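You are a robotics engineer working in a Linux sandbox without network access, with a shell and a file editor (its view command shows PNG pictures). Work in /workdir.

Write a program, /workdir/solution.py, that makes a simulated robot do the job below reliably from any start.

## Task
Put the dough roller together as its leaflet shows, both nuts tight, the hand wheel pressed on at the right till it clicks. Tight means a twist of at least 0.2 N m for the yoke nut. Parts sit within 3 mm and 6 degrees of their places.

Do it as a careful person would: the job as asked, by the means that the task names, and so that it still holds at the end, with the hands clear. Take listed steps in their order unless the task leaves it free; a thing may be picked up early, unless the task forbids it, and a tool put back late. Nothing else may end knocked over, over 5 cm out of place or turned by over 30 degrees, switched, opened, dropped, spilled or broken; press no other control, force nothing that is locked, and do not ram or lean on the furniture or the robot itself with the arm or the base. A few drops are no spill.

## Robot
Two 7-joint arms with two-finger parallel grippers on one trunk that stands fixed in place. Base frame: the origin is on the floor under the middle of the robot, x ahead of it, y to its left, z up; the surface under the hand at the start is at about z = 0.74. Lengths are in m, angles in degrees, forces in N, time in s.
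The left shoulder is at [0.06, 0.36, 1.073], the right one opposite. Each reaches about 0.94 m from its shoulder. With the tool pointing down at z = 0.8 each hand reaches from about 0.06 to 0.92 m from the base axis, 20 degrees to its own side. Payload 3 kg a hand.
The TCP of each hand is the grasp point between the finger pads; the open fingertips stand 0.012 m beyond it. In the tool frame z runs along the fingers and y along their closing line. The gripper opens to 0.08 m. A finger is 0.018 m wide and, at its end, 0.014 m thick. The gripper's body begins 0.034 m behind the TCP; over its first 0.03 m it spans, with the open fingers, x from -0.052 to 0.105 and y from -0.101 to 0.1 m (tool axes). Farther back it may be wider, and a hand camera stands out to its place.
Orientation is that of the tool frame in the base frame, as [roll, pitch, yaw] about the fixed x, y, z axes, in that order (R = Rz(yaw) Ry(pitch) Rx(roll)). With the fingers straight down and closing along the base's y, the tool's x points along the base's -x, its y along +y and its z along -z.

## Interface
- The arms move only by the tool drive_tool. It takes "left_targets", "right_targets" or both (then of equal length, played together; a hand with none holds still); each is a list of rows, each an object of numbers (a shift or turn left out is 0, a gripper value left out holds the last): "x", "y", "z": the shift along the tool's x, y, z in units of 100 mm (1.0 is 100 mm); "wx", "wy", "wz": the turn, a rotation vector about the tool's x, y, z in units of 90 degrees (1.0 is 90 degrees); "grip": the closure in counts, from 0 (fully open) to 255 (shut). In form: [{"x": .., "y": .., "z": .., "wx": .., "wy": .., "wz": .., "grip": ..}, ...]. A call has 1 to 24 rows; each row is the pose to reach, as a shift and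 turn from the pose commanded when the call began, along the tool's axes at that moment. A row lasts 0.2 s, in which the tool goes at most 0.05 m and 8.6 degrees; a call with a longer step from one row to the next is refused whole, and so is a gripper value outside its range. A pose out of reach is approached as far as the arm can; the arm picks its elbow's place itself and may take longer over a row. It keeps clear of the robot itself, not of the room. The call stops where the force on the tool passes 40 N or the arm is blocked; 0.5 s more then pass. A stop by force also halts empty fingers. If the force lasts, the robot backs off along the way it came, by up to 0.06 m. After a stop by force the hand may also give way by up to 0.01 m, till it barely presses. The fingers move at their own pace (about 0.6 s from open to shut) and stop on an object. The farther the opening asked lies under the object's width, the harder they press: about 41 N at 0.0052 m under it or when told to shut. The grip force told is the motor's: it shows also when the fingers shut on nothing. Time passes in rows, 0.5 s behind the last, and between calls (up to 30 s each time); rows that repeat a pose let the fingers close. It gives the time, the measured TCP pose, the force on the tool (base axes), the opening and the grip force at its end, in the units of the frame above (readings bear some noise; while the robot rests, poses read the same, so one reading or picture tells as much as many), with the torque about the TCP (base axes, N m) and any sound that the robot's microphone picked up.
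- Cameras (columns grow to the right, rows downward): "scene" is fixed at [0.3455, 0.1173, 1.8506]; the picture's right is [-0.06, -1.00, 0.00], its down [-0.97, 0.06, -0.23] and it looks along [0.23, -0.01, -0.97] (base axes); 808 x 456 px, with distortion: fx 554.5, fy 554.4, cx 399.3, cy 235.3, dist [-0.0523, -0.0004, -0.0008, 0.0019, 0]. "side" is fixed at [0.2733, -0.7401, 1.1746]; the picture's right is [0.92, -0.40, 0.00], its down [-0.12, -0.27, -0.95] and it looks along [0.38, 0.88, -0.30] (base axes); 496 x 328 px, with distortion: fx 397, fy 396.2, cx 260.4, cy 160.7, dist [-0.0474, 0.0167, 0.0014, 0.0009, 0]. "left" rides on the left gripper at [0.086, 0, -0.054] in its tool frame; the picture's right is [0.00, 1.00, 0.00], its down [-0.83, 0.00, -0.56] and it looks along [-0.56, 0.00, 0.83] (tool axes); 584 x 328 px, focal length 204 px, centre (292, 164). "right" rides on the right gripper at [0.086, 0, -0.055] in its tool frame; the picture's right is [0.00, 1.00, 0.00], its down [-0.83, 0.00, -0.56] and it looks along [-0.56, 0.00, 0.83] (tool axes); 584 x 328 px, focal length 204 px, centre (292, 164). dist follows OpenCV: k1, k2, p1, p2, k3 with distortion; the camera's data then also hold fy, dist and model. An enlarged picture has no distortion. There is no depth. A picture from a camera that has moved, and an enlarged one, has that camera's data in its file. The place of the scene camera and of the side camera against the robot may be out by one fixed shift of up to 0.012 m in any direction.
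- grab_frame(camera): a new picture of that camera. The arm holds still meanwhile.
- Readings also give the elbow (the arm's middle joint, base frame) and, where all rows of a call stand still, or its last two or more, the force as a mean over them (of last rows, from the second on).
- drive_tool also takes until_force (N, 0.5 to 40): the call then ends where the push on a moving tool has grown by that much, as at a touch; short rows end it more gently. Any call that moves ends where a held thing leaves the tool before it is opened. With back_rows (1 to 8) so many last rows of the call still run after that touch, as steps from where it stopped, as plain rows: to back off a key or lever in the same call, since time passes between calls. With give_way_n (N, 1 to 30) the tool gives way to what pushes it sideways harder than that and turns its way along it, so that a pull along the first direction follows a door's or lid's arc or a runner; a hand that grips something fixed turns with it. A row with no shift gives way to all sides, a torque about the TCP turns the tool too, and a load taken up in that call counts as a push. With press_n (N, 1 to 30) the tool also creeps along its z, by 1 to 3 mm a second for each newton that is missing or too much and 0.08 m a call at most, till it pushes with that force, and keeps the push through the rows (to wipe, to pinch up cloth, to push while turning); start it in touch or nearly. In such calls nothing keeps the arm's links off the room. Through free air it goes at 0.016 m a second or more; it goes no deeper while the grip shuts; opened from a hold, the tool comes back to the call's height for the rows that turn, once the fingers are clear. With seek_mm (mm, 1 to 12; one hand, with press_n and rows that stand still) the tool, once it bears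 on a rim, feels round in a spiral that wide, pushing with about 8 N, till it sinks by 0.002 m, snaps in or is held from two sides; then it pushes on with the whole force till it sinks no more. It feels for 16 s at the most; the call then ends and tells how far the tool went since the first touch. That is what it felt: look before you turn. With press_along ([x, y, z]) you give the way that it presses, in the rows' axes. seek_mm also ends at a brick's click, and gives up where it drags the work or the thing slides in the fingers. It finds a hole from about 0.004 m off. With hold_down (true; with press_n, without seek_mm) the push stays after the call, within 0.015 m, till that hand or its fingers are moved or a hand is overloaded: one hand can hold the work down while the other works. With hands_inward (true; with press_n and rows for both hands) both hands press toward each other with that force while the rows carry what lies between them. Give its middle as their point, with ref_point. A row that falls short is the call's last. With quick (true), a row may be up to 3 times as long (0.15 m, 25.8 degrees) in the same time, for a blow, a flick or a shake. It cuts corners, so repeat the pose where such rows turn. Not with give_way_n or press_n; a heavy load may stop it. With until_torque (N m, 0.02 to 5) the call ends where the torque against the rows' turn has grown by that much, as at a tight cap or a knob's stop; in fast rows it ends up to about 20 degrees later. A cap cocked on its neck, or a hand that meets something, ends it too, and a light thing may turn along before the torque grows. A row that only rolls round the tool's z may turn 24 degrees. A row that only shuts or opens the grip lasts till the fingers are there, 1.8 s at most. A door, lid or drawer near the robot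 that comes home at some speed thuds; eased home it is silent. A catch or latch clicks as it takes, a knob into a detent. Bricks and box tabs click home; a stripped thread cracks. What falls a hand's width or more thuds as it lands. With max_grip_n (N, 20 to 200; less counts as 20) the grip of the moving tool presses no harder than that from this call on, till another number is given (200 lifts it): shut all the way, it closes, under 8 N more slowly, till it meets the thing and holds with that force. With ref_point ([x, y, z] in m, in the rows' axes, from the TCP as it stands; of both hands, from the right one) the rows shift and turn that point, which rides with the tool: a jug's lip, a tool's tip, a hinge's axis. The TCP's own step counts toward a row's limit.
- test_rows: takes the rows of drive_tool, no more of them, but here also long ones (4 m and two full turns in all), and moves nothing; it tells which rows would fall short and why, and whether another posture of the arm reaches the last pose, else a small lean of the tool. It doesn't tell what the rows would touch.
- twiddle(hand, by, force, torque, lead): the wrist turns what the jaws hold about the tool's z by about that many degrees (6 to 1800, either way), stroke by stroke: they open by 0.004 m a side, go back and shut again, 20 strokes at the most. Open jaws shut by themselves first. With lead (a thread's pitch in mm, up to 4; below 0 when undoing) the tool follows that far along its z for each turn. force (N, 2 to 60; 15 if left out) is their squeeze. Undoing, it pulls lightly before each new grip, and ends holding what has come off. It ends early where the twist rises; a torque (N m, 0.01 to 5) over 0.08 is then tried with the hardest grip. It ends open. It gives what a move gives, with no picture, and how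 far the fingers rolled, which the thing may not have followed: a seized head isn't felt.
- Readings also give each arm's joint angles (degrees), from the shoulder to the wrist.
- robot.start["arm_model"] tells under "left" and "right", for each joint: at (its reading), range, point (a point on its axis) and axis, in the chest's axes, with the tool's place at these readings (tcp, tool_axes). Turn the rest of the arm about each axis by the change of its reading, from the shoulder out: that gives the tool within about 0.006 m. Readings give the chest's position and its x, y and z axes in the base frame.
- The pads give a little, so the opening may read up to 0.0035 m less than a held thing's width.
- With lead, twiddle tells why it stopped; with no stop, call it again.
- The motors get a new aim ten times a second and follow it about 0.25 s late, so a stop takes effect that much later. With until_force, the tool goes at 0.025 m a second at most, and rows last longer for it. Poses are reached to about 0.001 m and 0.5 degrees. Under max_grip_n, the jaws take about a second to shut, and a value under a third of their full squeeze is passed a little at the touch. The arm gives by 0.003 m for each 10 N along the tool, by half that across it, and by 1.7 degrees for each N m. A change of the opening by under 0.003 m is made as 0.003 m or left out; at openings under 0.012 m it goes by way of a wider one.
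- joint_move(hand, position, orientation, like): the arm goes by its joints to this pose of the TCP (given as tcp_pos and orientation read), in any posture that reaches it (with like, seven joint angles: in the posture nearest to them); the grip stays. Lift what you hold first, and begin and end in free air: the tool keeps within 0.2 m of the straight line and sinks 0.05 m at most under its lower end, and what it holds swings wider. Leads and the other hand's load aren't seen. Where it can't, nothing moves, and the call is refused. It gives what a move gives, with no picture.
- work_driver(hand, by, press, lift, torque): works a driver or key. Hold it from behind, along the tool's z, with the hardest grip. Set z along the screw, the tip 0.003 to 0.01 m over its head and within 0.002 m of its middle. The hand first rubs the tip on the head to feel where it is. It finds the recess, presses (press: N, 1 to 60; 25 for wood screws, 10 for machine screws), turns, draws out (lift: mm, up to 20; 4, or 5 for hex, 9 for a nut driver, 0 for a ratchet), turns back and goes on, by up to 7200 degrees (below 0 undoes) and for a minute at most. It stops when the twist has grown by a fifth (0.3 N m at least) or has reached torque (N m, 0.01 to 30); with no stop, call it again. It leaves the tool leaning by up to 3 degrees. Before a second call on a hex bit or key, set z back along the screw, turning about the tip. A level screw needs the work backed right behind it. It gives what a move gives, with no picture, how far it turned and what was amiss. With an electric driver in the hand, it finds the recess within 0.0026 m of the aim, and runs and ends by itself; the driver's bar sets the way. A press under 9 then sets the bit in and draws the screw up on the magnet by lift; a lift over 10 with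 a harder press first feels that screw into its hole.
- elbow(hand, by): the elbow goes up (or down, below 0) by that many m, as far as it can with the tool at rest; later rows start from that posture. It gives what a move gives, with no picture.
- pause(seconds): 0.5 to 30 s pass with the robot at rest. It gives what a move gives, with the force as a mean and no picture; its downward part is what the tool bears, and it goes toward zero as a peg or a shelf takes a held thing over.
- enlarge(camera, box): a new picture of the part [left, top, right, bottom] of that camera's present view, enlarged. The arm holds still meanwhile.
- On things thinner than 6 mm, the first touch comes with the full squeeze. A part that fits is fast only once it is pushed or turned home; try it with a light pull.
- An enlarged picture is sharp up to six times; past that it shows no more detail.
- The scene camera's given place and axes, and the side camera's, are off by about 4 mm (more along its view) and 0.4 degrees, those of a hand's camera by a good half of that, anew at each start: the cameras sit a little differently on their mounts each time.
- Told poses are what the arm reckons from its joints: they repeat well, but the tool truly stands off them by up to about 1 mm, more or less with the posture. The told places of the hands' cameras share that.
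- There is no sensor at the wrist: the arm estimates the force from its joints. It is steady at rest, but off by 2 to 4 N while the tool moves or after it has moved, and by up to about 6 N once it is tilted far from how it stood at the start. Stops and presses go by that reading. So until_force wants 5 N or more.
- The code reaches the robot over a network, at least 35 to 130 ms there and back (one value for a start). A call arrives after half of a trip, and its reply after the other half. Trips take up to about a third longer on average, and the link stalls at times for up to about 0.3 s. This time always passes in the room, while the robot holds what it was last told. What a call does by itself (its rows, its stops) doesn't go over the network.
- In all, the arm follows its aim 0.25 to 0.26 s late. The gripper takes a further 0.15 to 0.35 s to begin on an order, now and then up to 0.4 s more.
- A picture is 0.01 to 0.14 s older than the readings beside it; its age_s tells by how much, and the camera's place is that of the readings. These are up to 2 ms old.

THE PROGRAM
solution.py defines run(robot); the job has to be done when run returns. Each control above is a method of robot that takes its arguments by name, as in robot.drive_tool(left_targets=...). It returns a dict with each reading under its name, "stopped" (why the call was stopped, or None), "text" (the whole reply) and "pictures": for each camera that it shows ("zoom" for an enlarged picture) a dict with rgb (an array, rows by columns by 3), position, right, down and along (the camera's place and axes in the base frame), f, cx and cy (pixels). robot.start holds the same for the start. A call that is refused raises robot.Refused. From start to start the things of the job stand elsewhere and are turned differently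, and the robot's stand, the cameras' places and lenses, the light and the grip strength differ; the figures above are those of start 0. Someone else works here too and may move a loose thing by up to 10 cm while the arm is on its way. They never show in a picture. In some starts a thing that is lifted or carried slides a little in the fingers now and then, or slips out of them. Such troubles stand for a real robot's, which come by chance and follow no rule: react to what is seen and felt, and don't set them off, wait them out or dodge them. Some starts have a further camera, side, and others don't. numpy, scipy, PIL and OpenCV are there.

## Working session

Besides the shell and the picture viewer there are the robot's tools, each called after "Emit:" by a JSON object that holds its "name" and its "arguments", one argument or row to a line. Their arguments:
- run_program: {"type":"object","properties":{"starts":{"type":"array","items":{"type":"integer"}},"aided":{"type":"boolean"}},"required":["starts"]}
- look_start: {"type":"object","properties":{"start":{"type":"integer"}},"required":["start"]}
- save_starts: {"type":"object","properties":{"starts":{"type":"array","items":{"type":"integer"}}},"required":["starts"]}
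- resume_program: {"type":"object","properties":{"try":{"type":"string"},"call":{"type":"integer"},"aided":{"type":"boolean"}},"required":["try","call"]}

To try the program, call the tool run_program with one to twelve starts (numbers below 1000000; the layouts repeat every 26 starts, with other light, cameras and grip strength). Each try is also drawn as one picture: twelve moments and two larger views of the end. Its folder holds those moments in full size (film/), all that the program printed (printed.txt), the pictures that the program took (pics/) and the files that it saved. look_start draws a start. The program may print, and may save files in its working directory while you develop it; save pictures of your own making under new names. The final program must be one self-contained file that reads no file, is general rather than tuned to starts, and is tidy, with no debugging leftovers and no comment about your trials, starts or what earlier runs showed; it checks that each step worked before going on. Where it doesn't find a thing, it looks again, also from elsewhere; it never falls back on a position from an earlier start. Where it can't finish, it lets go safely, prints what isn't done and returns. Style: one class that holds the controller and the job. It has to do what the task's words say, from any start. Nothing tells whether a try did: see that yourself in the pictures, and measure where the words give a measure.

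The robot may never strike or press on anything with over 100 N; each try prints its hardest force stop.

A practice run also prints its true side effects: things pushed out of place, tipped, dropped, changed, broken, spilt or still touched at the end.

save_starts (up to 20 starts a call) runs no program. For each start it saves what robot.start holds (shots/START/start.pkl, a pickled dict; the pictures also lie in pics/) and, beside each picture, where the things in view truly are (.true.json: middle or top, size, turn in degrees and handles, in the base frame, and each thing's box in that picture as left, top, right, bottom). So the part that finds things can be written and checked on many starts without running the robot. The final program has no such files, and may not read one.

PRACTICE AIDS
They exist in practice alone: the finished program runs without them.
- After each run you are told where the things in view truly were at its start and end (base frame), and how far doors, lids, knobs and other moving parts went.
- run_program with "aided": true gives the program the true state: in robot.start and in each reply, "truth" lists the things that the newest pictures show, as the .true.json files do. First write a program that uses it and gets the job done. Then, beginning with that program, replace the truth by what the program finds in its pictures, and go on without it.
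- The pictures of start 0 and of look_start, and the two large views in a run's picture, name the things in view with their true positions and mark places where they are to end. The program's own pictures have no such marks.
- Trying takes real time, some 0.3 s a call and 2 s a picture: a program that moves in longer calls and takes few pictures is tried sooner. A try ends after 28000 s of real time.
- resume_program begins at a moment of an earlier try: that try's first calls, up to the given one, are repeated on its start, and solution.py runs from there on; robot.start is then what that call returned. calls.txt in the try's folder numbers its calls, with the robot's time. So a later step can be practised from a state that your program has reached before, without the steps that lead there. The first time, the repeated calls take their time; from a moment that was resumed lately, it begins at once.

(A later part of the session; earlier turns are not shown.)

```bash
cd /workdir && cat src/a_geometry.py src/b_shapes.py
```

```text
"""Assemble the dough roller as its leaflet shows.

Lengths are in mm and angles in degrees; poses are 4 x 4 matrices. Every part has an edge model
that is fitted to the hand cameras' pictures, and grasps are planned against a height map of what
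stands on the table.
"""
from heapq import heappop, heappush
from itertools import chain, combinations, islice, product, takewhile
from types import SimpleNamespace as Record

import cv2
import numpy as np
from scipy import fft
from scipy.linalg import block_diag, eigvalsh
from scipy.ndimage import gaussian_filter, maximum_filter1d
from scipy.spatial import KDTree
from scipy.spatial.transform import Rotation

# ---------------------------------------------------------------------------------------- poses

X, Y, Z = AXES = np.eye(3)
SAME = np.eye(4)
inv = np.linalg.inv
norm = np.linalg.norm


def pose(place=(0, 0, 0), axes=AXES):
    result = np.eye(4)
    result[:3, :3], result[:3, 3] = axes, place
    return result


def shift(x=0.0, y=0.0, z=0.0):
    return pose((x, y, z))


def turn(axis, angle):
    return pose(axes=cv2.Rodrigues(np.radians(angle) * np.asarray(axis, float))[0])


def motion(step):
    """The pose for a shift (first three values) and a rotation vector (last three)."""
    return pose(step[:3], turn(step[3:], 1.0)[:3, :3])


def step_of(move):
    return np.r_[move[:3, 3], Rotation.from_matrix(move[:3, :3]).as_rotvec(degrees=True)]


def gap(first, second):
    """Distance and angle between two poses."""
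    step = step_of(inv(first) @ second)
    return norm(step[:3]), norm(step[3:])


def apply(where, points):
    return np.asarray(points, float) @ where[:3, :3].T + where[:3, 3]


def unit(vectors):
    return vectors / (norm(vectors, axis=-1, keepdims=True) + 1e-9)


def dot(first, second):
    return (first * second).sum(-1)


def heading(vector):
    return np.degrees(np.arctan2(vector[1], vector[0]))


def wrap(angle):
    return (angle + 180) % 360 - 180


DOWN = turn(Y, 180)


# --------------------------------------------------------------------------------------- shapes
# A shape has edges (rows of point and direction), boxes (two corners) and rods (start, axis,
# radius, length). Boxes and rods hide edges and stand in the hand's way.

def line(start, end, spacing=1.5):
    start, end = np.array(start, float), np.array(end, float)
    length = norm(end - start)
    count = max(2, round(length / spacing))
    along = 0.7 + (length - 1.4) * (np.arange(count) + 0.5) / count
    direction = (end - start) / length
    return np.c_[start + along[:, None] * direction, np.tile(direction, (count, 1))]


def arc(centre, axis, radius, first=0, last=360, spacing=1.5):
    count = max(6, round(np.radians(last - first) * radius / spacing))
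    angle = np.radians(first + (np.arange(count) + 0.5) / count * (last - first))[:, None]
    u, v = AXES[(axis + 1) % 3], AXES[(axis + 2) % 3]
    return np.c_[centre + radius * (np.cos(angle) * u + np.sin(angle) * v),
                 np.cos(angle) * v - np.sin(angle) * u]


def corners(box):
    return np.array(list(product(*zip(*box))), float)


def outline(box, spacing=1.5):
    points = corners(box)
    return np.vstack([line(points[i], points[i | bit], spacing)
                      for i in range(8) for bit in (1, 2, 4) if not i & bit])


def shape(edges=(), boxes=(), rods=(), outlined=None):
    """The first `outlined` rods (all if None) also show their silhouettes."""
    boxes = np.sort(np.array(boxes, float).reshape(-1, 2, 3), axis=1)
    rods = [(np.array(start, float), *rest) for start, *rest in rods]
    ends = [corners(box) for box in boxes]
    for start, axis, radius, length in rods:
        across = radius * (1 - AXES[axis])
        ends.append(np.array([start - across, start + across + length * AXES[axis]]))
    ends = np.vstack(ends)
    bounds = np.array([ends.min(0), ends.max(0)])
    return Record(edges=np.vstack([np.empty((0, 6)), *edges]), boxes=boxes, rods=rods,
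                  outlined=rods[:outlined], bounds=bounds, radius=norm(ends, axis=1).max())


SIGNS = list(product((-1, 1), repeat=2))
SLOT_X, SLOT_Z = 75.0, 44.7
PIN_Y, PILLAR_Z, PIN_Z, STUD_Z = 19.2, 110.6, 122.0, 132.0
POST_X, POST_Y, POST_Z, POST_PIN_Z = 52.0, 48.0, 77.7, 89.0
BEARING_H, SPACER_H, YOKE_H, NUT_H, CHUTE_H = 22.0, 36.6, 12.0, 14.0, 14.0
STUB_START, STUB_END, HUB_X, RIM_X = 90.0, 108.0, -11.8, 7.5
BOARD_SIZE = np.array([760.0, 340.0, 12.0])
BASE_CORNER = np.array([94.6, 74.4, 14.0])


def frame_shape():
    """Origin under the base; the studs are at the back (+y) and the wheel goes to the right (+x)."""
    boxes = [[(*-BASE_CORNER[:2], 1.5), BASE_CORNER]]
    edges, rods = [outline(boxes[0], 4)], []
    for i, j in SIGNS:
        pillar = [(i * 69, j * 12.5, 14), (i * 81, j * 26, PILLAR_Z)]
        post = [(i * 46.2, j * 32.2, 14), (i * 57.7, j * 63.7, POST_Z)]
        boxes += [pillar, post, [(i * 69, 0, 14), (i * 81, j * 12.5, SLOT_Z)]]
        upright = outline(pillar, 2.5)
        edges += [upright[(abs(upright[:, 1]) > 13) | (upright[:, 2] > SLOT_Z)], outline(post, 2.5),
                  line((i * (SLOT_X + 6 * j), -12.5, SLOT_Z), (i * (SLOT_X + 6 * j), 12.5, SLOT_Z))]
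        for foot, top in (((i * SLOT_X, j * PIN_Y, PILLAR_Z), STUD_Z if j > 0 else PIN_Z),
                          ((i * POST_X, j * POST_Y, POST_Z), POST_PIN_Z)):
            rods.append((foot, 2, 3.0, top - foot[2] - 1))
            edges.append(arc((*foot[:2], top), 2, 2.0))
    return shape(edges, boxes, rods)


def block_shape(height, grooved):
    """An H-shaped block that slides between two pillars, with grooves in the given end faces."""
    top, groove = height / 2, 6.2
    floor = -top + groove * (-1 in grooved)
    boxes, edges = [[(-6.9, -11.7, floor), (6.9, 11.7, top - groove)]], []
    for i, j in SIGNS:
        boxes += [[(i * 6.9, j * groove, -top), (i * 11.85, j * 16.9, top)],
                  [(0, j * groove, -top), (i * 6.9, j * 11.7, top)],
                  [(i * 6.9, 0, floor), (i * 11.85, j * groove, top - groove)]]
        path = [(0, 11.7), (6.9, 11.7), (6.9, 16.9), (11.85, 16.9)]
        edges += [line((i * x, j * y, -top), (i * x, j * y, top)) for x, y in path[1:]]
        for end in (-1, 1):
            rim = path + ([(11.85, groove), (0, groove)] if end in grooved else [(11.85, 0)])
            points = [(i * x, j * y, end * top) for x, y in rim]
            edges += [line(a, b) for a, b in zip(points, points[1:])]
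    for i, end in product((-1, 1), grooved):
        edges.append(arc((i * 11.85, 0, end * (top + 0.3)), 0, groove + 0.1, 95 + 90 * end, 265 + 90 * end))
    return shape(edges, boxes)


def roller_shape(stub):
    rods = [((-61, 0, 0), 0, 18.0, 122), ((-89.5, 0, 0), 0, 6.0, 28.5), ((61, 0, 0), 0, 6.0, 28.5)]
    edges = [arc((i * x, 0, 0), 0, radius) for i in (-1, 1) for x, radius in ((60.7, 18), (62, 16.7), (89.7, 5.7))]
    if stub:
        rods.append(((89.5, 0, 0), 0, 4.9, STUB_END - STUB_START))
        edges.append(arc((STUB_END - 0.5, 0, 0), 0, 4.7))
    return shape(edges, rods=rods)


def yoke_shape():
    box = [(-9.7, -30, -YOKE_H / 2), (9.7, 30, YOKE_H / 2)]
    holes = [arc((0, j * PIN_Y, k * YOKE_H / 2), 2, 3.65, spacing=0.8) for j, k in SIGNS]
    return shape([outline(box), *holes], [box])


def nut_shape():
    edges = [arc((0, 0, k * z), 2, radius, spacing=spacing) for k in (-1, 1)
             for z, radius, spacing in ((7, 13.25, 1.2), (7, 4.1, 0.8), (6, 14.0, 2.0))]
    return shape(edges, rods=[((0, 0, -6), 2, 14.0, 12), ((0, 0, -7), 2, 13.2, NUT_H)], outlined=1)


def chute_shape():
    low, plate = -CHUTE_H / 2, 2.8 - CHUTE_H / 2
    boxes, edges = [[(-45.1, -27.9, low), (45.1, 27.9, plate)]], []
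    for i in (-1, 1):
        boxes.append([(i * 45.1, -27.9, low), (i * 59, 27.9, -low)])
        edges += [outline(boxes[-1], 2), line((i * 45.1, -27.9, plate), (i * 45.1, 27.9, plate), 2),
                  line((-45.1, i * 27.9, plate), (45.1, i * 27.9, plate), 2),
                  *(arc((i * POST_X, 0, z), 2, 3.7, spacing=1.0) for z in (low, -low))]
    return shape(edges, boxes)


def wheel_shape():
    """Axis along x, the handle on the +x side at +y. A ring of short rods stands for the rim."""
    rods = [((HUB_X, 0, 0), 0, 12.0, RIM_X - HUB_X), ((13, 35, 0), 0, 5.5, 15), ((RIM_X, 35, 0), 0, 4.0, 23.5)]
    rods += [((-RIM_X, 36 * np.cos(a), 36 * np.sin(a)), 0, 3.6, 15) for a in np.radians(range(0, 360, 9))]
    edges = [arc((x, 0, 0), 0, radius) for x in (HUB_X, RIM_X) for radius in (12.0, 5.45)]
    edges += [arc((i * x, 0, 0), 0, radius, spacing=2.5)
              for i in (-1, 1) for x, radius in ((5.5, 40.0), (7.55, 38.0), (7.55, 32.0))]
    return shape([*edges, arc((31, 35, 0), 0, 4.0)], rods=rods, outlined=2)


def board_shape():
    """Origin in the middle of the top; +y is the back. Chocks and a cradle hold rollers and wheel."""
    top = [(*-BOARD_SIZE[:2] / 2, -BOARD_SIZE[2]), (*BOARD_SIZE[:2] / 2, 0)]
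    chocks = [[(-275 + i * 44, y + j * 13, 0), (-275 + i * 57, y + j * 22, 8)] for y in (50, 120) for i, j in SIGNS]
    cradle = [[(336 + i * 8, 64, 0), (336 + i * 16, 138, 23)] for i in (-1, 1)]
    cradle += [[(320, 101 + j * 27, 0), (352, 101 + j * 37, 23)] for j in (-1, 1)]
    edges = outline(top, 10)
    return shape([edges[edges[:, 2] == 0]], [top, *chocks, *cradle])


def leaflet_shape(margin=0.0):
    """A leaning sheet with a printed grid, the origin in the middle of its foot; steps fill it out."""
    lines = [((-210, up), (210, up)) for up in (0, 93, 176, 260, 297)] + [((x, 0), (x, 297)) for x in (-210, -101, 210)]
    lines += [((0, 93), (0, 260)), ((101, 93), (101, 260)), ((50, 8), (50, 93))]
    sheet = shift(0, 6, 5) @ turn(X, 60)
    steps = [[(-210 - margin, 9.3 * k - 3, 0), (210 + margin, 200 + margin, 16.1 * k + 4)] for k in range(17)]
    return shape([line(*apply(sheet, np.c_[ends, (0, 0)]), 4) for ends in lines], steps)


def finger_shape(width):
    """Both fingers in the tool frame, at the given opening."""
    slices = ((9, 0, 14, -7, 12), (10, 8, 19, -13, -6), (10.5, 12, 23.5, -19, -13), (10.5, 12, 26.5, -34, -19))
    return shape(boxes=[[(-x, j * (width / 2 + near), low), (x, j * (width / 2 + far), high)]
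                        for j in (-1, 1) for x, near, far, low, high in slices])


def pad_shape(width):
    """The edges of the black finger pads that face the hand's camera."""
    paths = [((8.75, 9.5, -5.5), (8.75, 9.5, 7)), ((-8, 7.8, -6.5), (8, 7.8, -6.5)), ((8.75, 1, 9.3), (8.75, 9, 9.3)),
             ((8.75, 1, -5.7), (8.75, 9, -5.7)), ((-8.75, 1, -5.7), (-8.75, 8, -5.7))]
    return shape([line(*(path + Y * width / 2) * (1, j, 1), 0.4) for path in paths for j in (-1, 1)], HOUSING.boxes)


# The gripper's body, the block on its back, its camera with the bracket, and the wrist.
PALM = shape(boxes=[[(-21, -101, -60), (21, 101, -35)], [(-29, -101, -150), (29, 101, -60)],
                    [(-51, -21, -86), (-27, 21, -49)], [(76, -13, -84), (101, 13, -49)],
                    [(101, -13, -84), (111, 13, -57)], [(28, -6, -104), (80, 6, -68)],
                    [(-46, -46, -210), (46, 46, -105)]])
HOUSING = shape(boxes=PALM.boxes[:2])


def solids(body, where):
    """The corners of boxes that together fill a body."""
    boxes = list(body.boxes)
    for start, axis, radius, length in body.rods:
        for angle in np.radians((15, 35, 55, 75)):
            half = radius * 1.06 * (np.cos(angle) * AXES[axis - 1] + np.sin(angle) * AXES[axis - 2])
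            boxes.append([start - half, start + half + length * AXES[axis]])
    return apply(where, np.array(boxes)[:, list(product((0, 1), repeat=3)), (0, 1, 2)])


def hidden(body, points, eye):
    """Which points the body hides from the eye, all in the body's own frame."""
    rays = eye - points + 1e-9
    low = (body.boxes[:, 0, None] + 0.15 - points) / rays
    high = (body.boxes[:, 1, None] - 0.15 - points) / rays
    enter, leave = np.minimum(low, high).max(2), np.maximum(low, high).min(2)
    result = ((enter < leave) & (leave > 0) & (enter < 1)).any(0)
    for start, axis, radius, length in body.rods:
        offset, across = points - start, 1 - AXES[axis]
        a, b = rays ** 2 @ across, (offset * rays) @ across
        spread = b * b - a * (offset ** 2 @ across - (radius - 0.15) ** 2)
        root = np.sqrt(np.maximum(spread, 0))
        ends = (np.array([[0.15], [length - 0.15]]) - offset[:, axis]) / rays[:, axis]
        enter, leave = np.maximum((-b - root) / a, ends.min(0)), np.minimum((root - b) / a, ends.max(0))
        result |= (enter < leave) & (leave > 0) & (enter < 1)
    return result


def touches(body, points, margin):
    """Whether any of the points, in the body's own frame, lies in it or this close to it."""
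    points = points[((points > body.bounds[0] - margin) & (points < body.bounds[1] + margin)).all(1)]
    hits = [((points > low - margin) & (points < high + margin)).all(1) for low, high in body.boxes]
    for start, axis, radius, length in body.rods:
        offset = points - start
        hits.append((offset ** 2 @ (1 - AXES[axis]) < (radius + margin) ** 2)
                    & (abs(offset[:, axis] - length / 2) < length / 2 + margin))
    return np.any(hits)


def seen_edges(body, eye):
    """The edges and silhouettes that show from the eye, in the body's own frame."""
    edges = [body.edges]
    for start, axis, radius, length in body.outlined:
        toward = (eye - start) * (1 - AXES[axis])
        distance = max(norm(toward), radius)
        toward, ratio = toward / distance, radius / distance
        aside = np.cross(AXES[axis], toward) * np.sqrt(1 - ratio ** 2)
        for side in (-1, 1):
            foot = start + radius * (ratio * toward + side * aside)
            edges.append(line(foot, foot + length * AXES[axis], 1.5 + length / 100))
    edges = np.vstack(edges)
    return edges[~hidden(body, edges[:, :3], eye)]
```

```bash
cd /workdir && cat src/c_vision.py
```

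```text
# --------------------------------------------------------------------------------------- vision

def view_of(data):
    left, _, right = np.linalg.svd(np.array([data["right"], data["down"], data["along"]]).T)
    return pose(np.array(data["position"]) * 1000, left @ right)


def picture_of(data, trim=SAME, fingers=()):
    """A picture with its camera; `trim` corrects the camera's pose, `fingers` are in the way."""
    return Record(rgb=data["rgb"], view=view_of(data) @ trim, f=data["f"], fingers=fingers,
                  centre=np.array([data["cx"], data["cy"]]) - 0.5, slopes=slopes(data["rgb"]))


def project(picture, points):
    """Pixels and depths of points in the base frame."""
    local = (np.asarray(points, float) - picture.view[:3, 3]) @ picture.view[:3, :3]
    depth = np.maximum(local[..., 2], 1.0)
    return local[..., :2] / depth[..., None] * picture.f + picture.centre, depth


def on_level(picture, pixel, level):
    """Where the ray through a pixel meets a level plane."""
    ray = picture.view[:3, :3] @ np.r_[(np.asarray(pixel) - picture.centre) / picture.f, 1]
    return picture.view[:3, 3] + ray * (level - picture.view[2, 3]) / min(ray[2], -1e-3)


def inside(picture, pixels, margin=3):
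    return ((pixels > margin) & (pixels < np.array(picture.rgb.shape[1::-1]) - 1 - margin)).all(-1)


def slopes(rgb):
    """Colour gradients, with dark regions brightened."""
    image = cv2.GaussianBlur(16 * np.sqrt(rgb.astype(np.float32) + 8), (0, 0), 0.9)
    return cv2.Sobel(image, -1, 1, 0) / 8, cv2.Sobel(image, -1, 0, 1) / 8


def firmness(slope):
    """From 0 for noise and soft shadows to 1 for a clear edge."""
    return slope ** 2 / (slope ** 2 + 16)


def edge_field(rgb):
    """Per pixel a complex number: the edge's firmness and twice its normal's angle."""
    across, down = slopes(rgb)
    field = ((across + 1j * down) ** 2).sum(2)
    return (field * firmness(np.sqrt(abs(field))) / (abs(field) + 1e-6)).astype(np.complex64)


def edge_pixels(picture, body, where, others=()):
    """The points, pixels, depths and pixel normals of a body's edges as a picture shows them."""
    eye = picture.view[:3, 3]
    edges = seen_edges(body, apply(inv(where), eye))
    points = apply(where, edges[:, :3])
    pixels, depth = project(picture, points)
    along = project(picture, points + edges[:, 3:] @ where[:3, :3].T * 0.1)[0] - pixels
    length = norm(along, axis=1)
    keep = length * depth > 0.025 * picture.f
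    for other, place in others:
        back = inv(place)
        keep[keep] = ~hidden(other, apply(back, points[keep]), apply(back, eye))
    return points[keep], pixels[keep], depth[keep], along[keep, ::-1] * (-1, 1) / length[keep, None]


def probe(picture, body, where, others, reach):
    """Search across each edge of the body, `reach` mm either way, for edges in the picture."""
    points, pixels, depth, normals = edge_pixels(picture, body, where, [*others, *picture.fingers])
    keep = inside(picture, pixels)
    if keep.sum() < 8:
        return None
    points, pixels, depth, normals = points[keep], pixels[keep], depth[keep], normals[keep]
    grain = np.median(depth) / picture.f
    span = int(np.clip(reach / grain, 3, 30))
    offsets = np.arange(-span, span + 1.0)
    spots = (pixels[:, None] + normals[:, None] * offsets[:, None]).astype(np.float32)
    across, down = (cv2.remap(slope, spots, None, cv2.INTER_LINEAR) for slope in picture.slopes)
    nx, ny = normals[:, 0, None, None], normals[:, 1, None, None]
    slope = np.maximum(norm(across * nx + down * ny, axis=2) - 1.5 * norm(across * ny - down * nx, axis=2), 0)
    before, middle, after = slope[:, :-2], slope[:, 1:-1], slope[:, 2:]
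    peak = (middle >= before) & (middle > after)
    fine = np.where(peak, 0.5 * (after - before) / np.maximum(2 * middle - before - after, 1e-6), 0)
    return Record(points=points, depth=depth, normals=normals, pixels=pixels, grain=grain,
                  offsets=(offsets[1:-1] + fine) * depth[:, None] / picture.f,
                  weights=peak * firmness(middle))


def sighting(pictures, what, where, others=()):
    """How well the pictures bear out a pose.

    share: the part of its edges that shows, in the direction or on the side where least does.
    evidence: the edges that show less those that are missing. Edges that fall together count once.
    """
    rows = [np.zeros((0, 5))]
    for picture in pictures:
        found = probe(picture, what.shape, where, others, 1.5)
        if found:
            leeway = max(0.35, 0.9 * found.grain)
            marks = (found.weights * np.exp(-0.5 * (found.offsets / leeway) ** 2)).max(1)
            weights = 1 / KDTree(found.pixels).query_ball_point(found.pixels, 0.7 / found.grain, return_length=True)
            sides = heading((found.pixels - np.average(found.pixels, 0, weights)).T)
            rows.append(np.c_[marks, weights, sides, found.normals])
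    rows = np.vstack(rows)
    (marks, weights, sides), normals = rows[:, :3].T, rows[:, 3:]
    by_direction = eigvalsh(normals.T * weights * marks @ normals, normals.T * weights @ normals + 5 * np.eye(2))[0]
    sectors = weights * (abs(wrap(sides - np.arange(0, 360, 45)[:, None])) < 60)
    by_side = ((sectors @ marks + 1) / (sectors.sum(1) + 3)).min()
    return Record(kind=what, where=where, share=min(by_direction, 1.8 * by_side), evidence=weights @ (marks - 0.3))


def likeliest(sightings):
    """The sighting with most evidence; the first one wins a close race."""
    return max(sightings, key=lambda seen: seen.evidence + 4 * (seen is sightings[0]))


def edge_rows(picture, found, where):
    """How the edges move in the picture with the body (six columns) and with the camera (six)."""
    slant = ((found.pixels - picture.centre) * found.normals).sum(1) / picture.f
    local = np.c_[found.normals, -slant]
    world = local @ picture.view[:3, :3].T
    arms = apply(inv(picture.view), found.points)
    return np.c_[world, np.radians(np.cross(found.points - where[:3, 3], world)),
                 -local, -np.radians(np.cross(arms, local))]


def fit(pictures, body, where, slack, others=(), reaches=(3, 1.5, 0.8), camera_slack=(0,) * 6):
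    """Move a body till its edges lie on those in the pictures.

    The columns of `slack` are the shifts and turns that it may well make. With `camera_slack` the
    camera may move on its mount too, and the pictures' views are corrected.
    """
    spread = block_diag(slack, np.diag(camera_slack))
    moved = np.zeros(12)
    for reach in reaches:
        probes = [(picture, probe(picture, body, where, others, reach)) for picture in pictures]
        probes = [(edge_rows(picture, found, where) @ spread, found) for picture, found in probes if found]
        step = np.zeros(12)
        for share in np.geomspace(0.5, 0.17, 7):
            normal, pull = np.eye(12), -moved
            for rows, found in probes:
                width = max(share * reach, 0.7 * found.grain, 0.15)
                near = found.weights * np.exp(-0.5 * ((found.offsets - (rows @ step)[:, None]) / width) ** 2)
                total = near.sum(1)
                weight = total / (total + 0.15) / (0.5 + 1.5 * found.grain) ** 2
                normal = normal + rows.T @ (rows * weight[:, None])
                pull = pull + rows.T @ (weight * (near * found.offsets).sum(1) / (total + 1e-9))
            step = np.linalg.solve(normal, pull)
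        moved = moved + step
        step = spread @ step
        where = pose(where[:3, 3] + step[:3], turn(step[3:6], 1.0)[:3, :3] @ where[:3, :3])
        for picture in pictures if np.any(camera_slack) else ():
            picture.view = picture.view @ motion(step[6:])
    return where


def paint(image, points, value):
    cv2.fillConvexPoly(image, cv2.convexHull(np.round(np.clip(points, -1e4, 1e4)).astype(np.int32)), float(value))


def lens(picture):
    """The matrix from a direction in the base frame to a pixel."""
    return np.c_[picture.f * AXES[:, :2], (*picture.centre, 1)] @ picture.view[:3, :3].T


def plan_view(picture, middle, size, grain, others):
    """The picture's edges as if the camera looked straight down, with the other bodies left out."""
    eye = picture.view[:3, 3]
    plan = Record(view=pose(eye, DOWN[:3, :3]), f=(eye[2] - middle[2]) / grain, centre=np.zeros(2))
    plan.centre = size / 2 - project(plan, middle)[0]
    warp = lens(plan) @ inv(lens(picture))
    rgb = cv2.GaussianBlur(picture.rgb, (0, 0), 0.35 * grain * picture.f / norm(middle - eye))
    free = cv2.warpPerspective(np.ones(rgb.shape[:2], np.uint8), warp, (size, size))
    free = cv2.erode(free, np.ones((5, 5)))
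    for box in (box for body in (*others, *picture.fingers) for box in solids(*body)):
        if box[:, 2].max() < eye[2]:
            paint(free, project(plan, box)[0], 0)
    plan.field = edge_field(cv2.warpPerspective(rgb, warp, (size, size))) * cv2.erode(free, np.ones((3, 3)))
    return plan


def peaks(image, count):
    """The highest local maxima: (value, pixel)."""
    rows, columns = np.nonzero(image == cv2.dilate(image, np.ones((3, 3))))
    order = np.argsort(-image[rows, columns])[:count]
    return zip(image[rows, columns][order], np.c_[columns, rows][order])


def scan(picture, body, guesses, reach, grain, others=()):
    """Slide each guessed pose up to `reach` mm over the picture; give (match, pose), the best first."""
    span = int(reach / grain) + 1
    size = fft.next_fast_len(int(2.5 * body.radius / grain) + 2 * span + 8)
    plan = plan_view(picture, guesses[0][:3, 3], size, grain, others)
    spectrum = fft.fft2(plan.field)
    results = []
    for guess in guesses:
        _, pixels, _, normals = edge_pixels(plan, body, guess)
        cells = np.round(pixels).astype(int) % size
        template = np.zeros((size, size), np.complex64)
        rarity = 1 / dot(normals @ (normals.T @ normals), normals)
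        template[cells[:, 1], cells[:, 0]] = (normals @ (1, 1j)) ** 2 * rarity
        match = fft.ifft2(spectrum * fft.fft2(template).conj()).real
        match = np.roll(match, span, (0, 1))[:2 * span + 1, :2 * span + 1]
        for value, pixel in peaks(match / (abs(template).sum() + 20 * rarity.mean()), 3):
            place = on_level(plan, project(plan, guess[:3, 3])[0] + pixel - span, guess[2, 3])
            results.append((value, pose(place, guess[:3, :3])))
    return sorted(results, key=lambda result: -result[0])


def busy_spots(picture, middle, reach, others):
    """Places where edges of all directions crowd together, as on a small part: (strength, pose)."""
    plan = plan_view(picture, middle, int(2 * reach), 1.0, others)
    busy = gaussian_filter(abs(plan.field), 11) - abs(gaussian_filter(plan.field, 11))
    return [(value, pose(on_level(plan, pixel, middle[2]))) for value, pixel in peaks(busy, 12)]


def distinct(matches, count, distance, angle=17):
    """The poses of the first matches that differ by this distance or angle."""
    poses = []
    for _, where in matches:
        if len(poses) < count and not any(np.less(gap(where, other), (distance, angle)).all() for other in poses):
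            poses.append(where)
    return poses


def refit(pictures, what, guesses, slack, others=(), reaches=(3, 1.5, 0.8)):
    """Fit a kind of thing from each guess; `slack` is for level and upright shifts and turns."""
    slack = np.repeat(np.array(slack, float), (2, 1, 2, 1))
    sightings = []
    for guess in guesses:
        spread = np.diag(slack)
        if what.spin is not None:
            axis = guess[:3, :3] @ what.spin
            spread[3:, 3:] -= np.outer(axis, axis * slack[3:])
        sightings.append(sighting(pictures, what, fit(pictures, what.shape, guess, spread, others, reaches), others))
    return likeliest(sightings)
```

```bash
cd /workdir && cat src/d_parts.py src/e_space.py
```

```text
# ---------------------------------------------------------------------------------------- parts
# A grasp is the tool's pose in the part's frame, the width between the pads, a cost, and whether
# the part can be fitted with it or only be moved about.

def pinches(width, closing, leans, backs=(0,), places=(SAME,), cost=0.0, fits=True):
    """Grasps that close along the part's x or y, leaning about that line, either way round."""
    across = turn(Z, 90) if closing is X else SAME
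    return [(place @ across @ turn(Y, lean) @ shift(z=back) @ turn(Z, flip) @ DOWN, width, cost + 0.15 * rank, fits)
            for place in places for lean in leans for rank, back in enumerate(backs) for flip in (0, 180)]


def grasp_set(grasps, play=0.0, lifts=True):
    """With `play` the part may turn in the fingers, which then shut by so much more."""
    tools, widths, costs, fits = (np.array([grasp[k] for grasp in grasps]) for k in range(4))
    return Record(tools=tools.reshape(-1, 4, 4), widths=widths, costs=costs, fits=fits.astype(bool), play=play, lifts=lifts)


def block_grasps(height):
    rise = height / 2 - 9
    around = np.arange(-180, 180, 7.5)
    return [*pinches(24, X, np.arange(-30, 31, 7.5), (9,), [shift(z=rise)]),
            *pinches(24, X, np.arange(150, 211, 7.5), (9,), [shift(z=-rise)]),
            *pinches(24, X, around, (5, 9), cost=0.5), *pinches(34, Y, around, (5, 9), cost=0.5, fits=False)]


def roller_grasps():
    """A roller that is held near its end is only moved about."""
    rolls = [*ROLLS, turn(X, -24), turn(X, 24)]
    return [grasp for x in (0, -12, 12, -24, 24, -36, 36, -48, 48) for grasp in pinches(
        36, Y, (0, -10, 10, -20, 20, -27, 27, -33, 33), (2, 7), [shift(x) @ roll for roll in rolls], abs(x) / 12, abs(x) < 40)]


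def drag_grasps(what):
    """By a journal or the stub, for pulling a roller along its axis."""
    ends = [(x, 12) for x in (-82, -74, 74, 82)] + [(99, 10)] * (what is DRIVE)
    return grasp_set([grasp for x, width in ends for grasp in pinches(
        width, Y, range(-35, 36, 7), (4, 8), [shift(x) @ turn(X, roll) for roll in range(-28, 29, 7)], fits=False)], 2, False)


def rough_grasps(what, where):
    """From above in any direction, for shifting a part that cannot be taken by its faces."""
    points = apply(where, corners(what.shape.bounds))
    places = [shift(*where[:2, 3], points[:, 2].max() - 6) @ turn(Z, yaw) for yaw in range(0, 180, 12)]
    widths = [np.ptp(points @ place[:3, 1]) for place in places]
    return grasp_set([grasp for place, width in zip(places, widths) if width < 64 for grasp in pinches(
        width, Y, LEANS + (-40, 40), (2, 8, 11), [inv(where) @ place], (width - min(widths)) / 10, False)],
        max(widths) - np.ptp(what.shape.bounds, axis=0).min())


def yoke_grasps():
    faces = [SAME, turn(Y, 180)]
    return [*pinches(60, Y, np.arange(-60, 61, 7.5), (8, 10, 12), faces), *pinches(20, X, LEANS, (8, 10), faces, 0.5)]


def nut_grasps():
    """Only an upright hand can spin a nut."""
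    sides = [turn(Z, angle) for angle in range(0, 180, 20)]
    return [*pinches(28, Y, (0,), (8, 10), sides), *pinches(28, Y, (-12, 12, -24, 24), (8, 10), sides, fits=False)]


def chute_grasps():
    return [*pinches(14, X, LEANS, (9.3, 11, 12.5), [shift(x, y) for x in (-52, 52) for y in (0, -9, 9, -16, 16)]),
            *pinches(56, Y, LEANS, (7.5, 10), [shift(x) for x in (-50, 50)], 0.5, fits=False)]


def wheel_grasps():
    """By the handle, or by the faces of the rim with the fingers pointing at the hub or past it."""
    return [*pinches(11, Y, range(-40, 41, 8), (5, 8), [shift(22, 35) @ turn(X, roll) for roll in range(-45, 46, 15)]),
            *pinches(15, X, range(-50, 51, 10), (3,), [turn(X, a) @ shift(z=37) for a in range(0, 360, 10)])]


def kind(name, body, seats=(), grasps=(), alike=(SAME,), rests=(SAME,), twins=(), tilts=((SAME, 0),),
         entry=0.0, spin=None, fall=0):
    """What is known of a kind of thing.

    seats: its places on the frame. alike: turns with which it fits there as well. rests: the ways
    in which it can lie, the right way up first. twins: turns that hardly change its look. tilts:
    how it may be held as it is laid down, with costs. entry: how far from its seat it meets its
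    guides. spin: the axis about which it is round. fall: how far it may slide down by itself.
    """
    return Record(name=name, shape=body, seats=seats, grasps=grasp_set(grasps), alike=alike, rests=rests,
                  twins=twins, tilts=tilts, entry=entry, spin=spin, fall=fall)


def both_sides(y, z):
    return [shift(x, y, z) for x in (-SLOT_X, SLOT_X)]


LEANS = (0, -8, 8, -16, 16, -24, 24, -32, 32)
HALF_TURN = [SAME, turn(Z, 180)]
ANY_HALF_TURN = [*HALF_TURN, turn(X, 180), turn(Y, 180)]
ROLLS = [turn(X, roll) for roll in (0, -6, 6, -12, 12, -18, 18)]
FACES = [SAME, turn(X, 180), turn(Y, 90), turn(Y, -90), turn(X, 90), turn(X, -90)]
TIPPING = [(SAME, 0), *((turn(axis, angle), abs(angle) / 6) for axis in (X, Y) for angle in (-15, -7.5, 7.5, 15))]
ROLLING = [(roll, 0) for roll in ROLLS]
TIPS = [turn(Z, angle) @ turn(X, 22) @ turn(Z, -angle) for angle in range(0, 360, 45)]
FLAT, LOOSE = (3, 0.7, 0.4, 4), (3, 3, 6, 6)
DRIVE_Z = SLOT_Z + BEARING_H
PRESSURE_Z = DRIVE_Z + SPACER_H

BOARD = kind("board", board_shape())
LEAFLET = kind("leaflet", leaflet_shape())
LEAFLET_ZONE = leaflet_shape(100)
FRAME = kind("frame", frame_shape(), twins=HALF_TURN[1:])
TOWERS, CHOCKS = (shape(boxes=body.boxes[1:], rods=body.rods) for body in (FRAME.shape, BOARD.shape))
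BEARING = kind("bearing", block_shape(BEARING_H, (1,)), both_sides(0, SLOT_Z + BEARING_H / 2),
               block_grasps(BEARING_H), HALF_TURN, FACES, [turn(X, 180)], TIPPING, PILLAR_Z - SLOT_Z, fall=42)
DRIVE = kind("drive roller", roller_shape(True), [shift(z=DRIVE_Z)], roller_grasps(), ROLLS, twins=HALF_TURN[1:],
             tilts=ROLLING, entry=PILLAR_Z - DRIVE_Z + 6, spin=X, fall=4)
SPACER = kind("spacer", block_shape(SPACER_H, (-1, 1)), both_sides(0, DRIVE_Z + SPACER_H / 2),
              block_grasps(SPACER_H), ANY_HALF_TURN, FACES, (), TIPPING, PILLAR_Z - DRIVE_Z, fall=12)
PRESSURE = kind("pressure roller", roller_shape(False), [shift(z=PRESSURE_Z)], roller_grasps(),
                [roll @ flip for roll in ROLLS for flip in HALF_TURN], tilts=ROLLING, entry=18, spin=X)
YOKE = kind("yoke", yoke_shape(), both_sides(0, PILLAR_Z + YOKE_H / 2), yoke_grasps(), ANY_HALF_TURN,
            FACES[:4], (), TIPPING, STUD_Z - PILLAR_Z)
NUT = kind("nut", nut_shape(), both_sides(PIN_Y, PILLAR_Z + YOKE_H + NUT_H / 2), nut_grasps(),
           [turn(Z, angle) for angle in range(0, 360, 20)], entry=STUD_Z - PILLAR_Z - YOKE_H, spin=Z)
CHUTE = kind("chute", chute_shape(), [shift(0, y, POST_Z + CHUTE_H / 2) for y in (-POST_Y, POST_Y)],
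             chute_grasps(), HALF_TURN, twins=[turn(X, 180)], entry=POST_PIN_Z - POST_Z, fall=3)
WHEEL = kind("hand wheel", wheel_shape(), [shift(STUB_START - HUB_X, 0, DRIVE_Z)], wheel_grasps(),
             [turn(X, angle) for angle in range(-210, 31, 5)], [SAME, turn(Y, -90)],
             [flip @ turn(X, angle) for flip in HALF_TURN for angle in range(0, 360, 9)], entry=STUB_END - STUB_START)
STEPS = [BEARING, DRIVE, SPACER, PRESSURE, YOKE, NUT, CHUTE, WHEEL]


RACKS = {DRIVE.name: (-275, 120, 20), PRESSURE.name: (-275, 50, 20), WHEEL.name: (336, 101, 40)}
BY_SIZE = [DRIVE, PRESSURE, CHUTE, WHEEL, YOKE, SPACER, BEARING, NUT]


def part(what, where):
    """A part on the table; `seat` is its pose on the frame once it is there."""
    return Record(kind=what, where=where, seat=None)


def height_range(body, where):
    """The lowest and highest z of a body."""
    heights = [apply(where, corners(box))[:, 2] for box in body.boxes]
    for start, axis, radius, length in body.rods:
        ends = apply(where, [start, start + length * AXES[axis]])[:, 2]
        swell = radius * np.sqrt(max(0, 1 - where[2, axis] ** 2))
        heights += [ends - swell, ends + swell]
    heights = np.concatenate(heights)
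    return heights.min(), heights.max()


def resting(body, axes, place, level):
    """The pose with these axes at this place that just touches a level surface."""
    where = pose((*place[:2], 0), axes[:3, :3])
    return shift(z=level - height_range(body, where)[0]) @ where


def misturn(what, where):
    """The angle by which a part lying so has to be tipped to be the right way up."""
    return np.degrees(np.arccos(np.clip(max((where @ alike)[2, 2] for alike in what.alike), -1, 1)))


def rest_of(what, where):
    return max(what.rests, key=lambda rest: rest[2, :3] @ where[2, :3])


def better_rests(item):
    """The ways of lying that are clearly nearer to the right way up."""
    return [rest for rest in item.kind.rests if misturn(item.kind, rest) < misturn(item.kind, item.where) - 45]


def settled(what, where, level):
    """How a part that is let go in this pose comes to lie on a level surface."""
    rest = rest_of(what, where)
    return resting(what.shape, turn(Z, heading((where @ inv(rest))[:2, 0])) @ rest, where[:2, 3], level)


def lyings(what, place, level, grain, tips=(SAME,)):
    """The ways in which a part can lie at a place, leaving out those that look alike."""
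    faces = {tuple(abs(rest[2, :3]).round()): rest for rest in reversed(what.rests)}.values()
    yaws = np.arange(0, 1 if what is NUT else 180, np.degrees(3 * grain / what.shape.radius))
    return [resting(what.shape, tip @ turn(Z, yaw) @ face, place, level) for tip in tips for face in faces for yaw in yaws]


def grounded(picture, what, where, level_at):
    """Slide a pose along the line of sight till the part rests on what is under it."""
    if what.spin is X:
        where = where @ turn(X, -np.degrees(np.arctan2(where[2, 1], where[2, 2])))
    height = resting(what.shape, where, where[:2, 3], level_at(where[:3, 3]))[2, 3]
    return pose(on_level(picture, project(picture, where[:3, 3])[0], height), where[:3, :3])


def best_twin(pictures, seen, slack, others):
    """Decide between a sighting and the turns of it that look much the same."""
    twins = [sighting(pictures, seen.kind, seen.where @ twin, others) for twin in seen.kind.twins]
    guesses = [twin.where for twin in sorted(twins, key=lambda twin: -twin.evidence)[:2]]
    return refit(pictures, seen.kind, [seen.where, *guesses], slack, others, (1.5, 0.8))


def recognise(picture, what, rough, level_at, others):
    """Work out how a part lies, flat or else tipped, that is thought to be near a rough pose."""
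    grain, place, sightings = max(0.9, what.shape.radius / 45), rough[:3, 3], []
    for tips, slack in (([SAME], FLAT), (TIPS, LOOSE)):
        matches = scan(picture, what.shape, lyings(what, place, level_at(place), grain, tips), 20, grain)
        guesses = [grounded(picture, what, guess, level_at) for guess in (rough, *distinct(matches, 8, 2.5))]
        sightings.append(best_twin([picture], refit([picture], what, guesses, slack, others), slack, others))
        if sightings[0].share > 0.6:
            break
    return sightings[-1] if sightings[-1].evidence > 1.15 * sightings[0].evidence + 5 else sightings[0]


def convincing(picture, seen):
    """Enough of the part shows, only spacers are blue, and the drive roller has its stub."""
    pixels = edge_pixels(picture, seen.kind.shape, seen.where)[1]
    columns, rows = pixels[inside(picture, pixels)].round().astype(int).T
    if seen.kind is DRIVE:
        return seen.share > 0.27 and seen.evidence > max(40, sighting([picture], PRESSURE, seen.where).evidence)
    if seen.share < 0.36:
        return False
    red, _, blue = np.median(picture.rgb[rows, columns], axis=0)
    return seen.kind not in (BEARING, SPACER) or (blue > red) == (seen.kind is SPACER)
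# ----------------------------------------------------------------------------------- free space

MAP_SIZE = 1400
MARGINS = (1, 2, 4, 7)
CROWDING = np.array([3.0, 1.0, 0.3, 0.0])


def height_map(middle, level, bodies):
    """Heights on a 1 mm grid, once for each margin that is kept round things."""
    origin = np.round(middle[:2]) - MAP_SIZE / 2
    heights = np.full((MAP_SIZE, MAP_SIZE), level, np.float32)
    for box in sorted((box for body in bodies for box in solids(*body)), key=lambda box: box[:, 2].max()):
        paint(heights, box[:, :2] - origin, box[:, 2].max())
    discs = [cv2.getStructuringElement(cv2.MORPH_ELLIPSE, (2 * margin + 1,) * 2) for margin in MARGINS]
    return Record(origin=origin, heights=cv2.merge([cv2.dilate(heights, disc) for disc in discs]))


def clearances(ground, points):
    """For each point and each margin, how far the point is above what stands under it."""
    cells = np.clip(np.round(points[:, :2] - ground.origin), 0, MAP_SIZE - 1).astype(int)
    return points[:, 2:] - ground.heights[cells[:, 1], cells[:, 0]]


def headroom(ground, points):
    return clearances(ground, points).min(0)


def crowding(ground, points, spare=0.0):
    """The cost of having points there, and by how much of `spare` they are best raised."""
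    lifts = np.maximum(1.1 - headroom(ground, points), 0)
    costs = np.where(lifts <= spare, CROWDING + lifts / 8, np.inf)
    return costs.min(), lifts[costs.argmin()]


def skin(boxes, spacing):
    """Points all over the faces of boxes."""
    points = []
    for low, high in boxes:
        ticks = [np.linspace(a, b, int(np.ceil((b - a) / spacing)) + 1) for a, b in zip(low, high)]
        grid = np.stack(np.meshgrid(*ticks), -1).reshape(-1, 3)
        points.append(grid[((grid == low) | (grid == high)).any(1)])
    return np.vstack(points)


PALM_SKIN = skin(PALM.boxes + np.array([[-1.0], [1.0]]), 6.5)
FINGER_SKIN = skin(finger_shape(0).boxes[:4], 3.5)
HAND_CORNERS = np.vstack([corners(box) for box in (*PALM.boxes, *finger_shape(20).boxes)])


def hand_points(*widths):
    fingers = np.vstack([FINGER_SKIN - Y * width / 2 for width in widths])
    return np.vstack([PALM_SKIN, fingers, fingers * (1, -1, 1)])


def lowest(tools):
    """The height of the hand's lowest corner at tool poses."""
    return (tools[..., 2, :3] @ HAND_CORNERS.T).min(-1) + tools[..., 2, 3]


def backed_off(tool, distance):
    """The tool raised as steeply as it can be with something between its fingers."""
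    return pose(unit(Z - tool[:3, 1] * tool[2, 1]) * distance) @ tool


def hand_way(tool, width, room):
    """Points that the hand sweeps as it comes to a pose, opened by `room`, and closes."""
    points = hand_points(width, width + room)
    return np.vstack([apply(backed_off(tool, distance), points) for distance in ((0, 25) if abs(tool[2, 1]) > 0.03 else (0,))])


def varied(moves):
    """Pass over moves that are much like an earlier one."""
    passed = []
    for move in islice(moves, 400):
        tool = move.goal @ move.grasp
        if not any(other.arm is move.arm and gap(other.grasp, move.grasp)[1] < 14
                   and np.less(gap(other.goal @ other.grasp, tool), (50, 25)).all() for other in passed):
            passed.append(move)
            yield move


def thinned(poses, count):
    return [poses[index] for index in np.unique(np.linspace(0, len(poses) - 1, count).round().astype(int))]


def ranked(costs, surcharge, limit=4000):
    """Yield (total, index, details) by rising total; surcharges are worked out only as needed."""
    queue = []
    for index in np.argsort(costs)[:limit]:
        while queue and queue[0][0] <= costs[index]:
            yield heappop(queue)
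        extra, details = surcharge(index)
        if np.isfinite(extra):
            heappush(queue, (costs[index] + extra, index, details))
    yield from sorted(queue)


# ----------------------------------------------------------------------------------------- arms

def tool_of(reading, name):
    return pose(np.array(reading[name + "_tcp_pos"]) * 1000,
                Rotation.from_euler("xyz", reading[name + "_orientation"], degrees=True).as_matrix())


def camera_of(start, name):
    """A camera's lens and its pose on what it is mounted on; `trim` corrects that pose."""
    data = start["pictures"][name]
    carrier = SAME if name == "scene" else tool_of(start, name)
    return Record(name=name, mount=inv(carrier) @ view_of(data), trim=SAME, f=data["f"],
                  centre=np.array([data["cx"], data["cy"]]), barrel=data.get("dist", [0])[0],
                  size=np.array(data["rgb"].shape[1::-1]))


def arm_of(start, name):
    """An arm's camera, its links, its wrist's range, and what it holds by which grasp."""
    model = start["arm_model"][name]
    points = np.array(model["point"]) * 1000
    side = 1 if name == "left" else -1
    hand = np.array(model["tcp"]) * 1000 - points[5]
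    drop = hand @ model["tool_axes"][2]
    shoulder = points[0] + np.array(start["chest position"]) * 1000
    perches = [pose(shoulder + Z * 100) @ turn(Z, -side * angle) @ shift(275) @ DOWN for angle in range(-12, 85, 12)]
    return Record(**vars(camera_of(start, name)), shoulder=shoulder, perches=perches, home=perches[0],
                  upper=norm(points[3] - points[0]), fore=norm(points[5] - points[3]), drop=drop,
                  crank=np.sqrt(hand @ hand - drop ** 2), twists=np.sort(side * np.array(model["range"][6])),
                  aim=tool_of(start, name), holds=None, grasp=None)


def shade(arm, tool, eye, points):
    """The share of the points that an arm with its tool upright hides from the eye."""
    wrist = tool[:3, 3] + Z * 260
    limbs = np.array([wrist - Z * 200, wrist - Z * 100, wrist, (wrist + arm.shoulder + Z * 330) / 2])
    return (norm(np.cross(limbs[:, None] - eye, unit(points - eye)), axis=2) < 115).any(0).mean()


def posture(arm, tools):
    """The arm's stretch, wrist bend and hand twist at tool poses, with the elbow up."""
    along = tools[..., :3, 2]
    hub = tools[..., :3, 3] - arm.drop * along - arm.shoulder
    forearm = unit(hub)
    for _ in range(4):
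        outward = unit(forearm - along * dot(forearm, along)[..., None])
        wrist = hub - arm.crank * outward
        stretch = norm(wrist, axis=-1, keepdims=True)
        way = wrist / stretch
        near = (arm.upper ** 2 - arm.fore ** 2 + stretch ** 2) / (2 * stretch)
        elbow = near * way + np.sqrt(np.maximum(arm.upper ** 2 - near ** 2, 0)) * unit(Z - way * way[..., 2:])
        forearm = unit(wrist - elbow)
    twist = np.degrees(np.arctan2(dot(outward, tools[..., :3, 1]), -dot(outward, tools[..., :3, 0])))
    middle = arm.twists.mean()
    return stretch[..., 0], np.degrees(np.arccos(dot(forearm, along))), middle + wrap(-twist - middle)


def strain(arm, tools):
    """How awkward tool poses are for an arm; infinite where they are out of reach."""
    stretch, bend, twist = posture(arm, tools)
    spare = np.minimum(twist - arm.twists[0], arm.twists[1] - twist)
    cost = (np.maximum(stretch - 660, 0) ** 2 / 800 + np.maximum(270 - stretch, 0) / 25
            + np.maximum(45 - spare, 0) / 15 + np.maximum(35 - bend, 0) / 10 + (1 + tools[..., 2, 2]) * 4)
    possible = (stretch > 190) & (stretch < arm.upper + arm.fore - 9) & (spare > 8) & (bend > 12)
    return np.where(possible & (tools[..., 2, 2] < -0.4), cost, np.inf)


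def yaw_and_lean(tool):
    """Split the tool's attitude into a turn about the vertical and a lean in the turned axes."""
    lean = unit(np.cross(-Z, tool[:3, 2])) * np.degrees(np.arccos(np.clip(-tool[2, 2], -1, 1)))
    yaw = heading(-(turn(lean, -1.0) @ tool)[:2, 0])
    return yaw, turn(Z, -yaw)[:3, :3] @ lean


def sweep(arm, start, goal):
    """Poses from over the start to over the goal, round the shoulder and the wrist's stop."""
    (yaw0, lean0), (yaw1, lean1) = yaw_and_lean(start), yaw_and_lean(goal)
    swing = wrap(heading(goal[:3, 3] - arm.shoulder) - heading(start[:3, 3] - arm.shoulder))
    expected = swing + posture(arm, goal)[2] - posture(arm, start)[2]
    yaw1 = yaw0 + expected + wrap(yaw1 - yaw0 - expected)
    first, last = start[:3, 3], goal[:3, 3]
    radii = [norm((end - arm.shoulder)[:2]) for end in (first, last)]
    count = int(max(norm(last - first) / 30, abs(yaw1 - yaw0) / 7.5, norm(lean1 - lean0) / 6)) + 1
    poses = []
    for share in np.linspace(0, 1, count + 1):
        place = first + share * (last - first)
        out = (place - arm.shoulder)[:2]
        place[:2] += out * max(0, min(340, np.interp(share, (0, 1), radii)) / norm(out) - 1)
        attitude = turn(Z, yaw0 + share * (yaw1 - yaw0)) @ turn(lean0 + share * (lean1 - lean0), 1.0) @ DOWN
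        poses.append(pose(place, attitude[:3, :3]))
    return poses


def route(arm, start, goal, ground, points, height=20):
    """A way to the goal on which the points (tool frame) stay this high over everything."""
    poses = sweep(arm, start, goal)
    lifts = np.array([max(0, height - headroom(ground, apply(tool, points))[-1]) for tool in poses])
    lifts = maximum_filter1d(lifts, 3)
    lifts = np.minimum(np.maximum.accumulate(lifts), np.maximum.accumulate(lifts[::-1])[::-1])
    return [*(shift(z=lift) @ tool for lift, tool in zip(lifts, poses)), goal]


def in_steps(start, poses, stride, swivel=8.0):
    """Fill in poses so that no step is longer than a row may be."""
    steps = []
    for goal in poses:
        move = step_of(inv(start) @ goal)
        count = int(np.ceil(max(norm(move[:3]) / stride, norm(move[3:]) / swivel) - 1e-3))
        steps += [start @ motion(move * (k + 1) / count) for k in range(count)]
        start = goal
    return steps


def rows_for(start, poses):
    """Rows for the robot's controls; turns carry on past half a revolution."""
    rows, last = [], np.zeros(3)
    for goal in poses:
        step = step_of(inv(start) @ goal)
        last = min((step[3:] + unit(step[3:]) * more for more in (0, -360, 360)), key=lambda way: norm(way - last))
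        rows.append(dict(zip(("x", "y", "z", "wx", "wy", "wz"), map(float, (*step[:3] / 100, *last / 90)))))
    return rows
```

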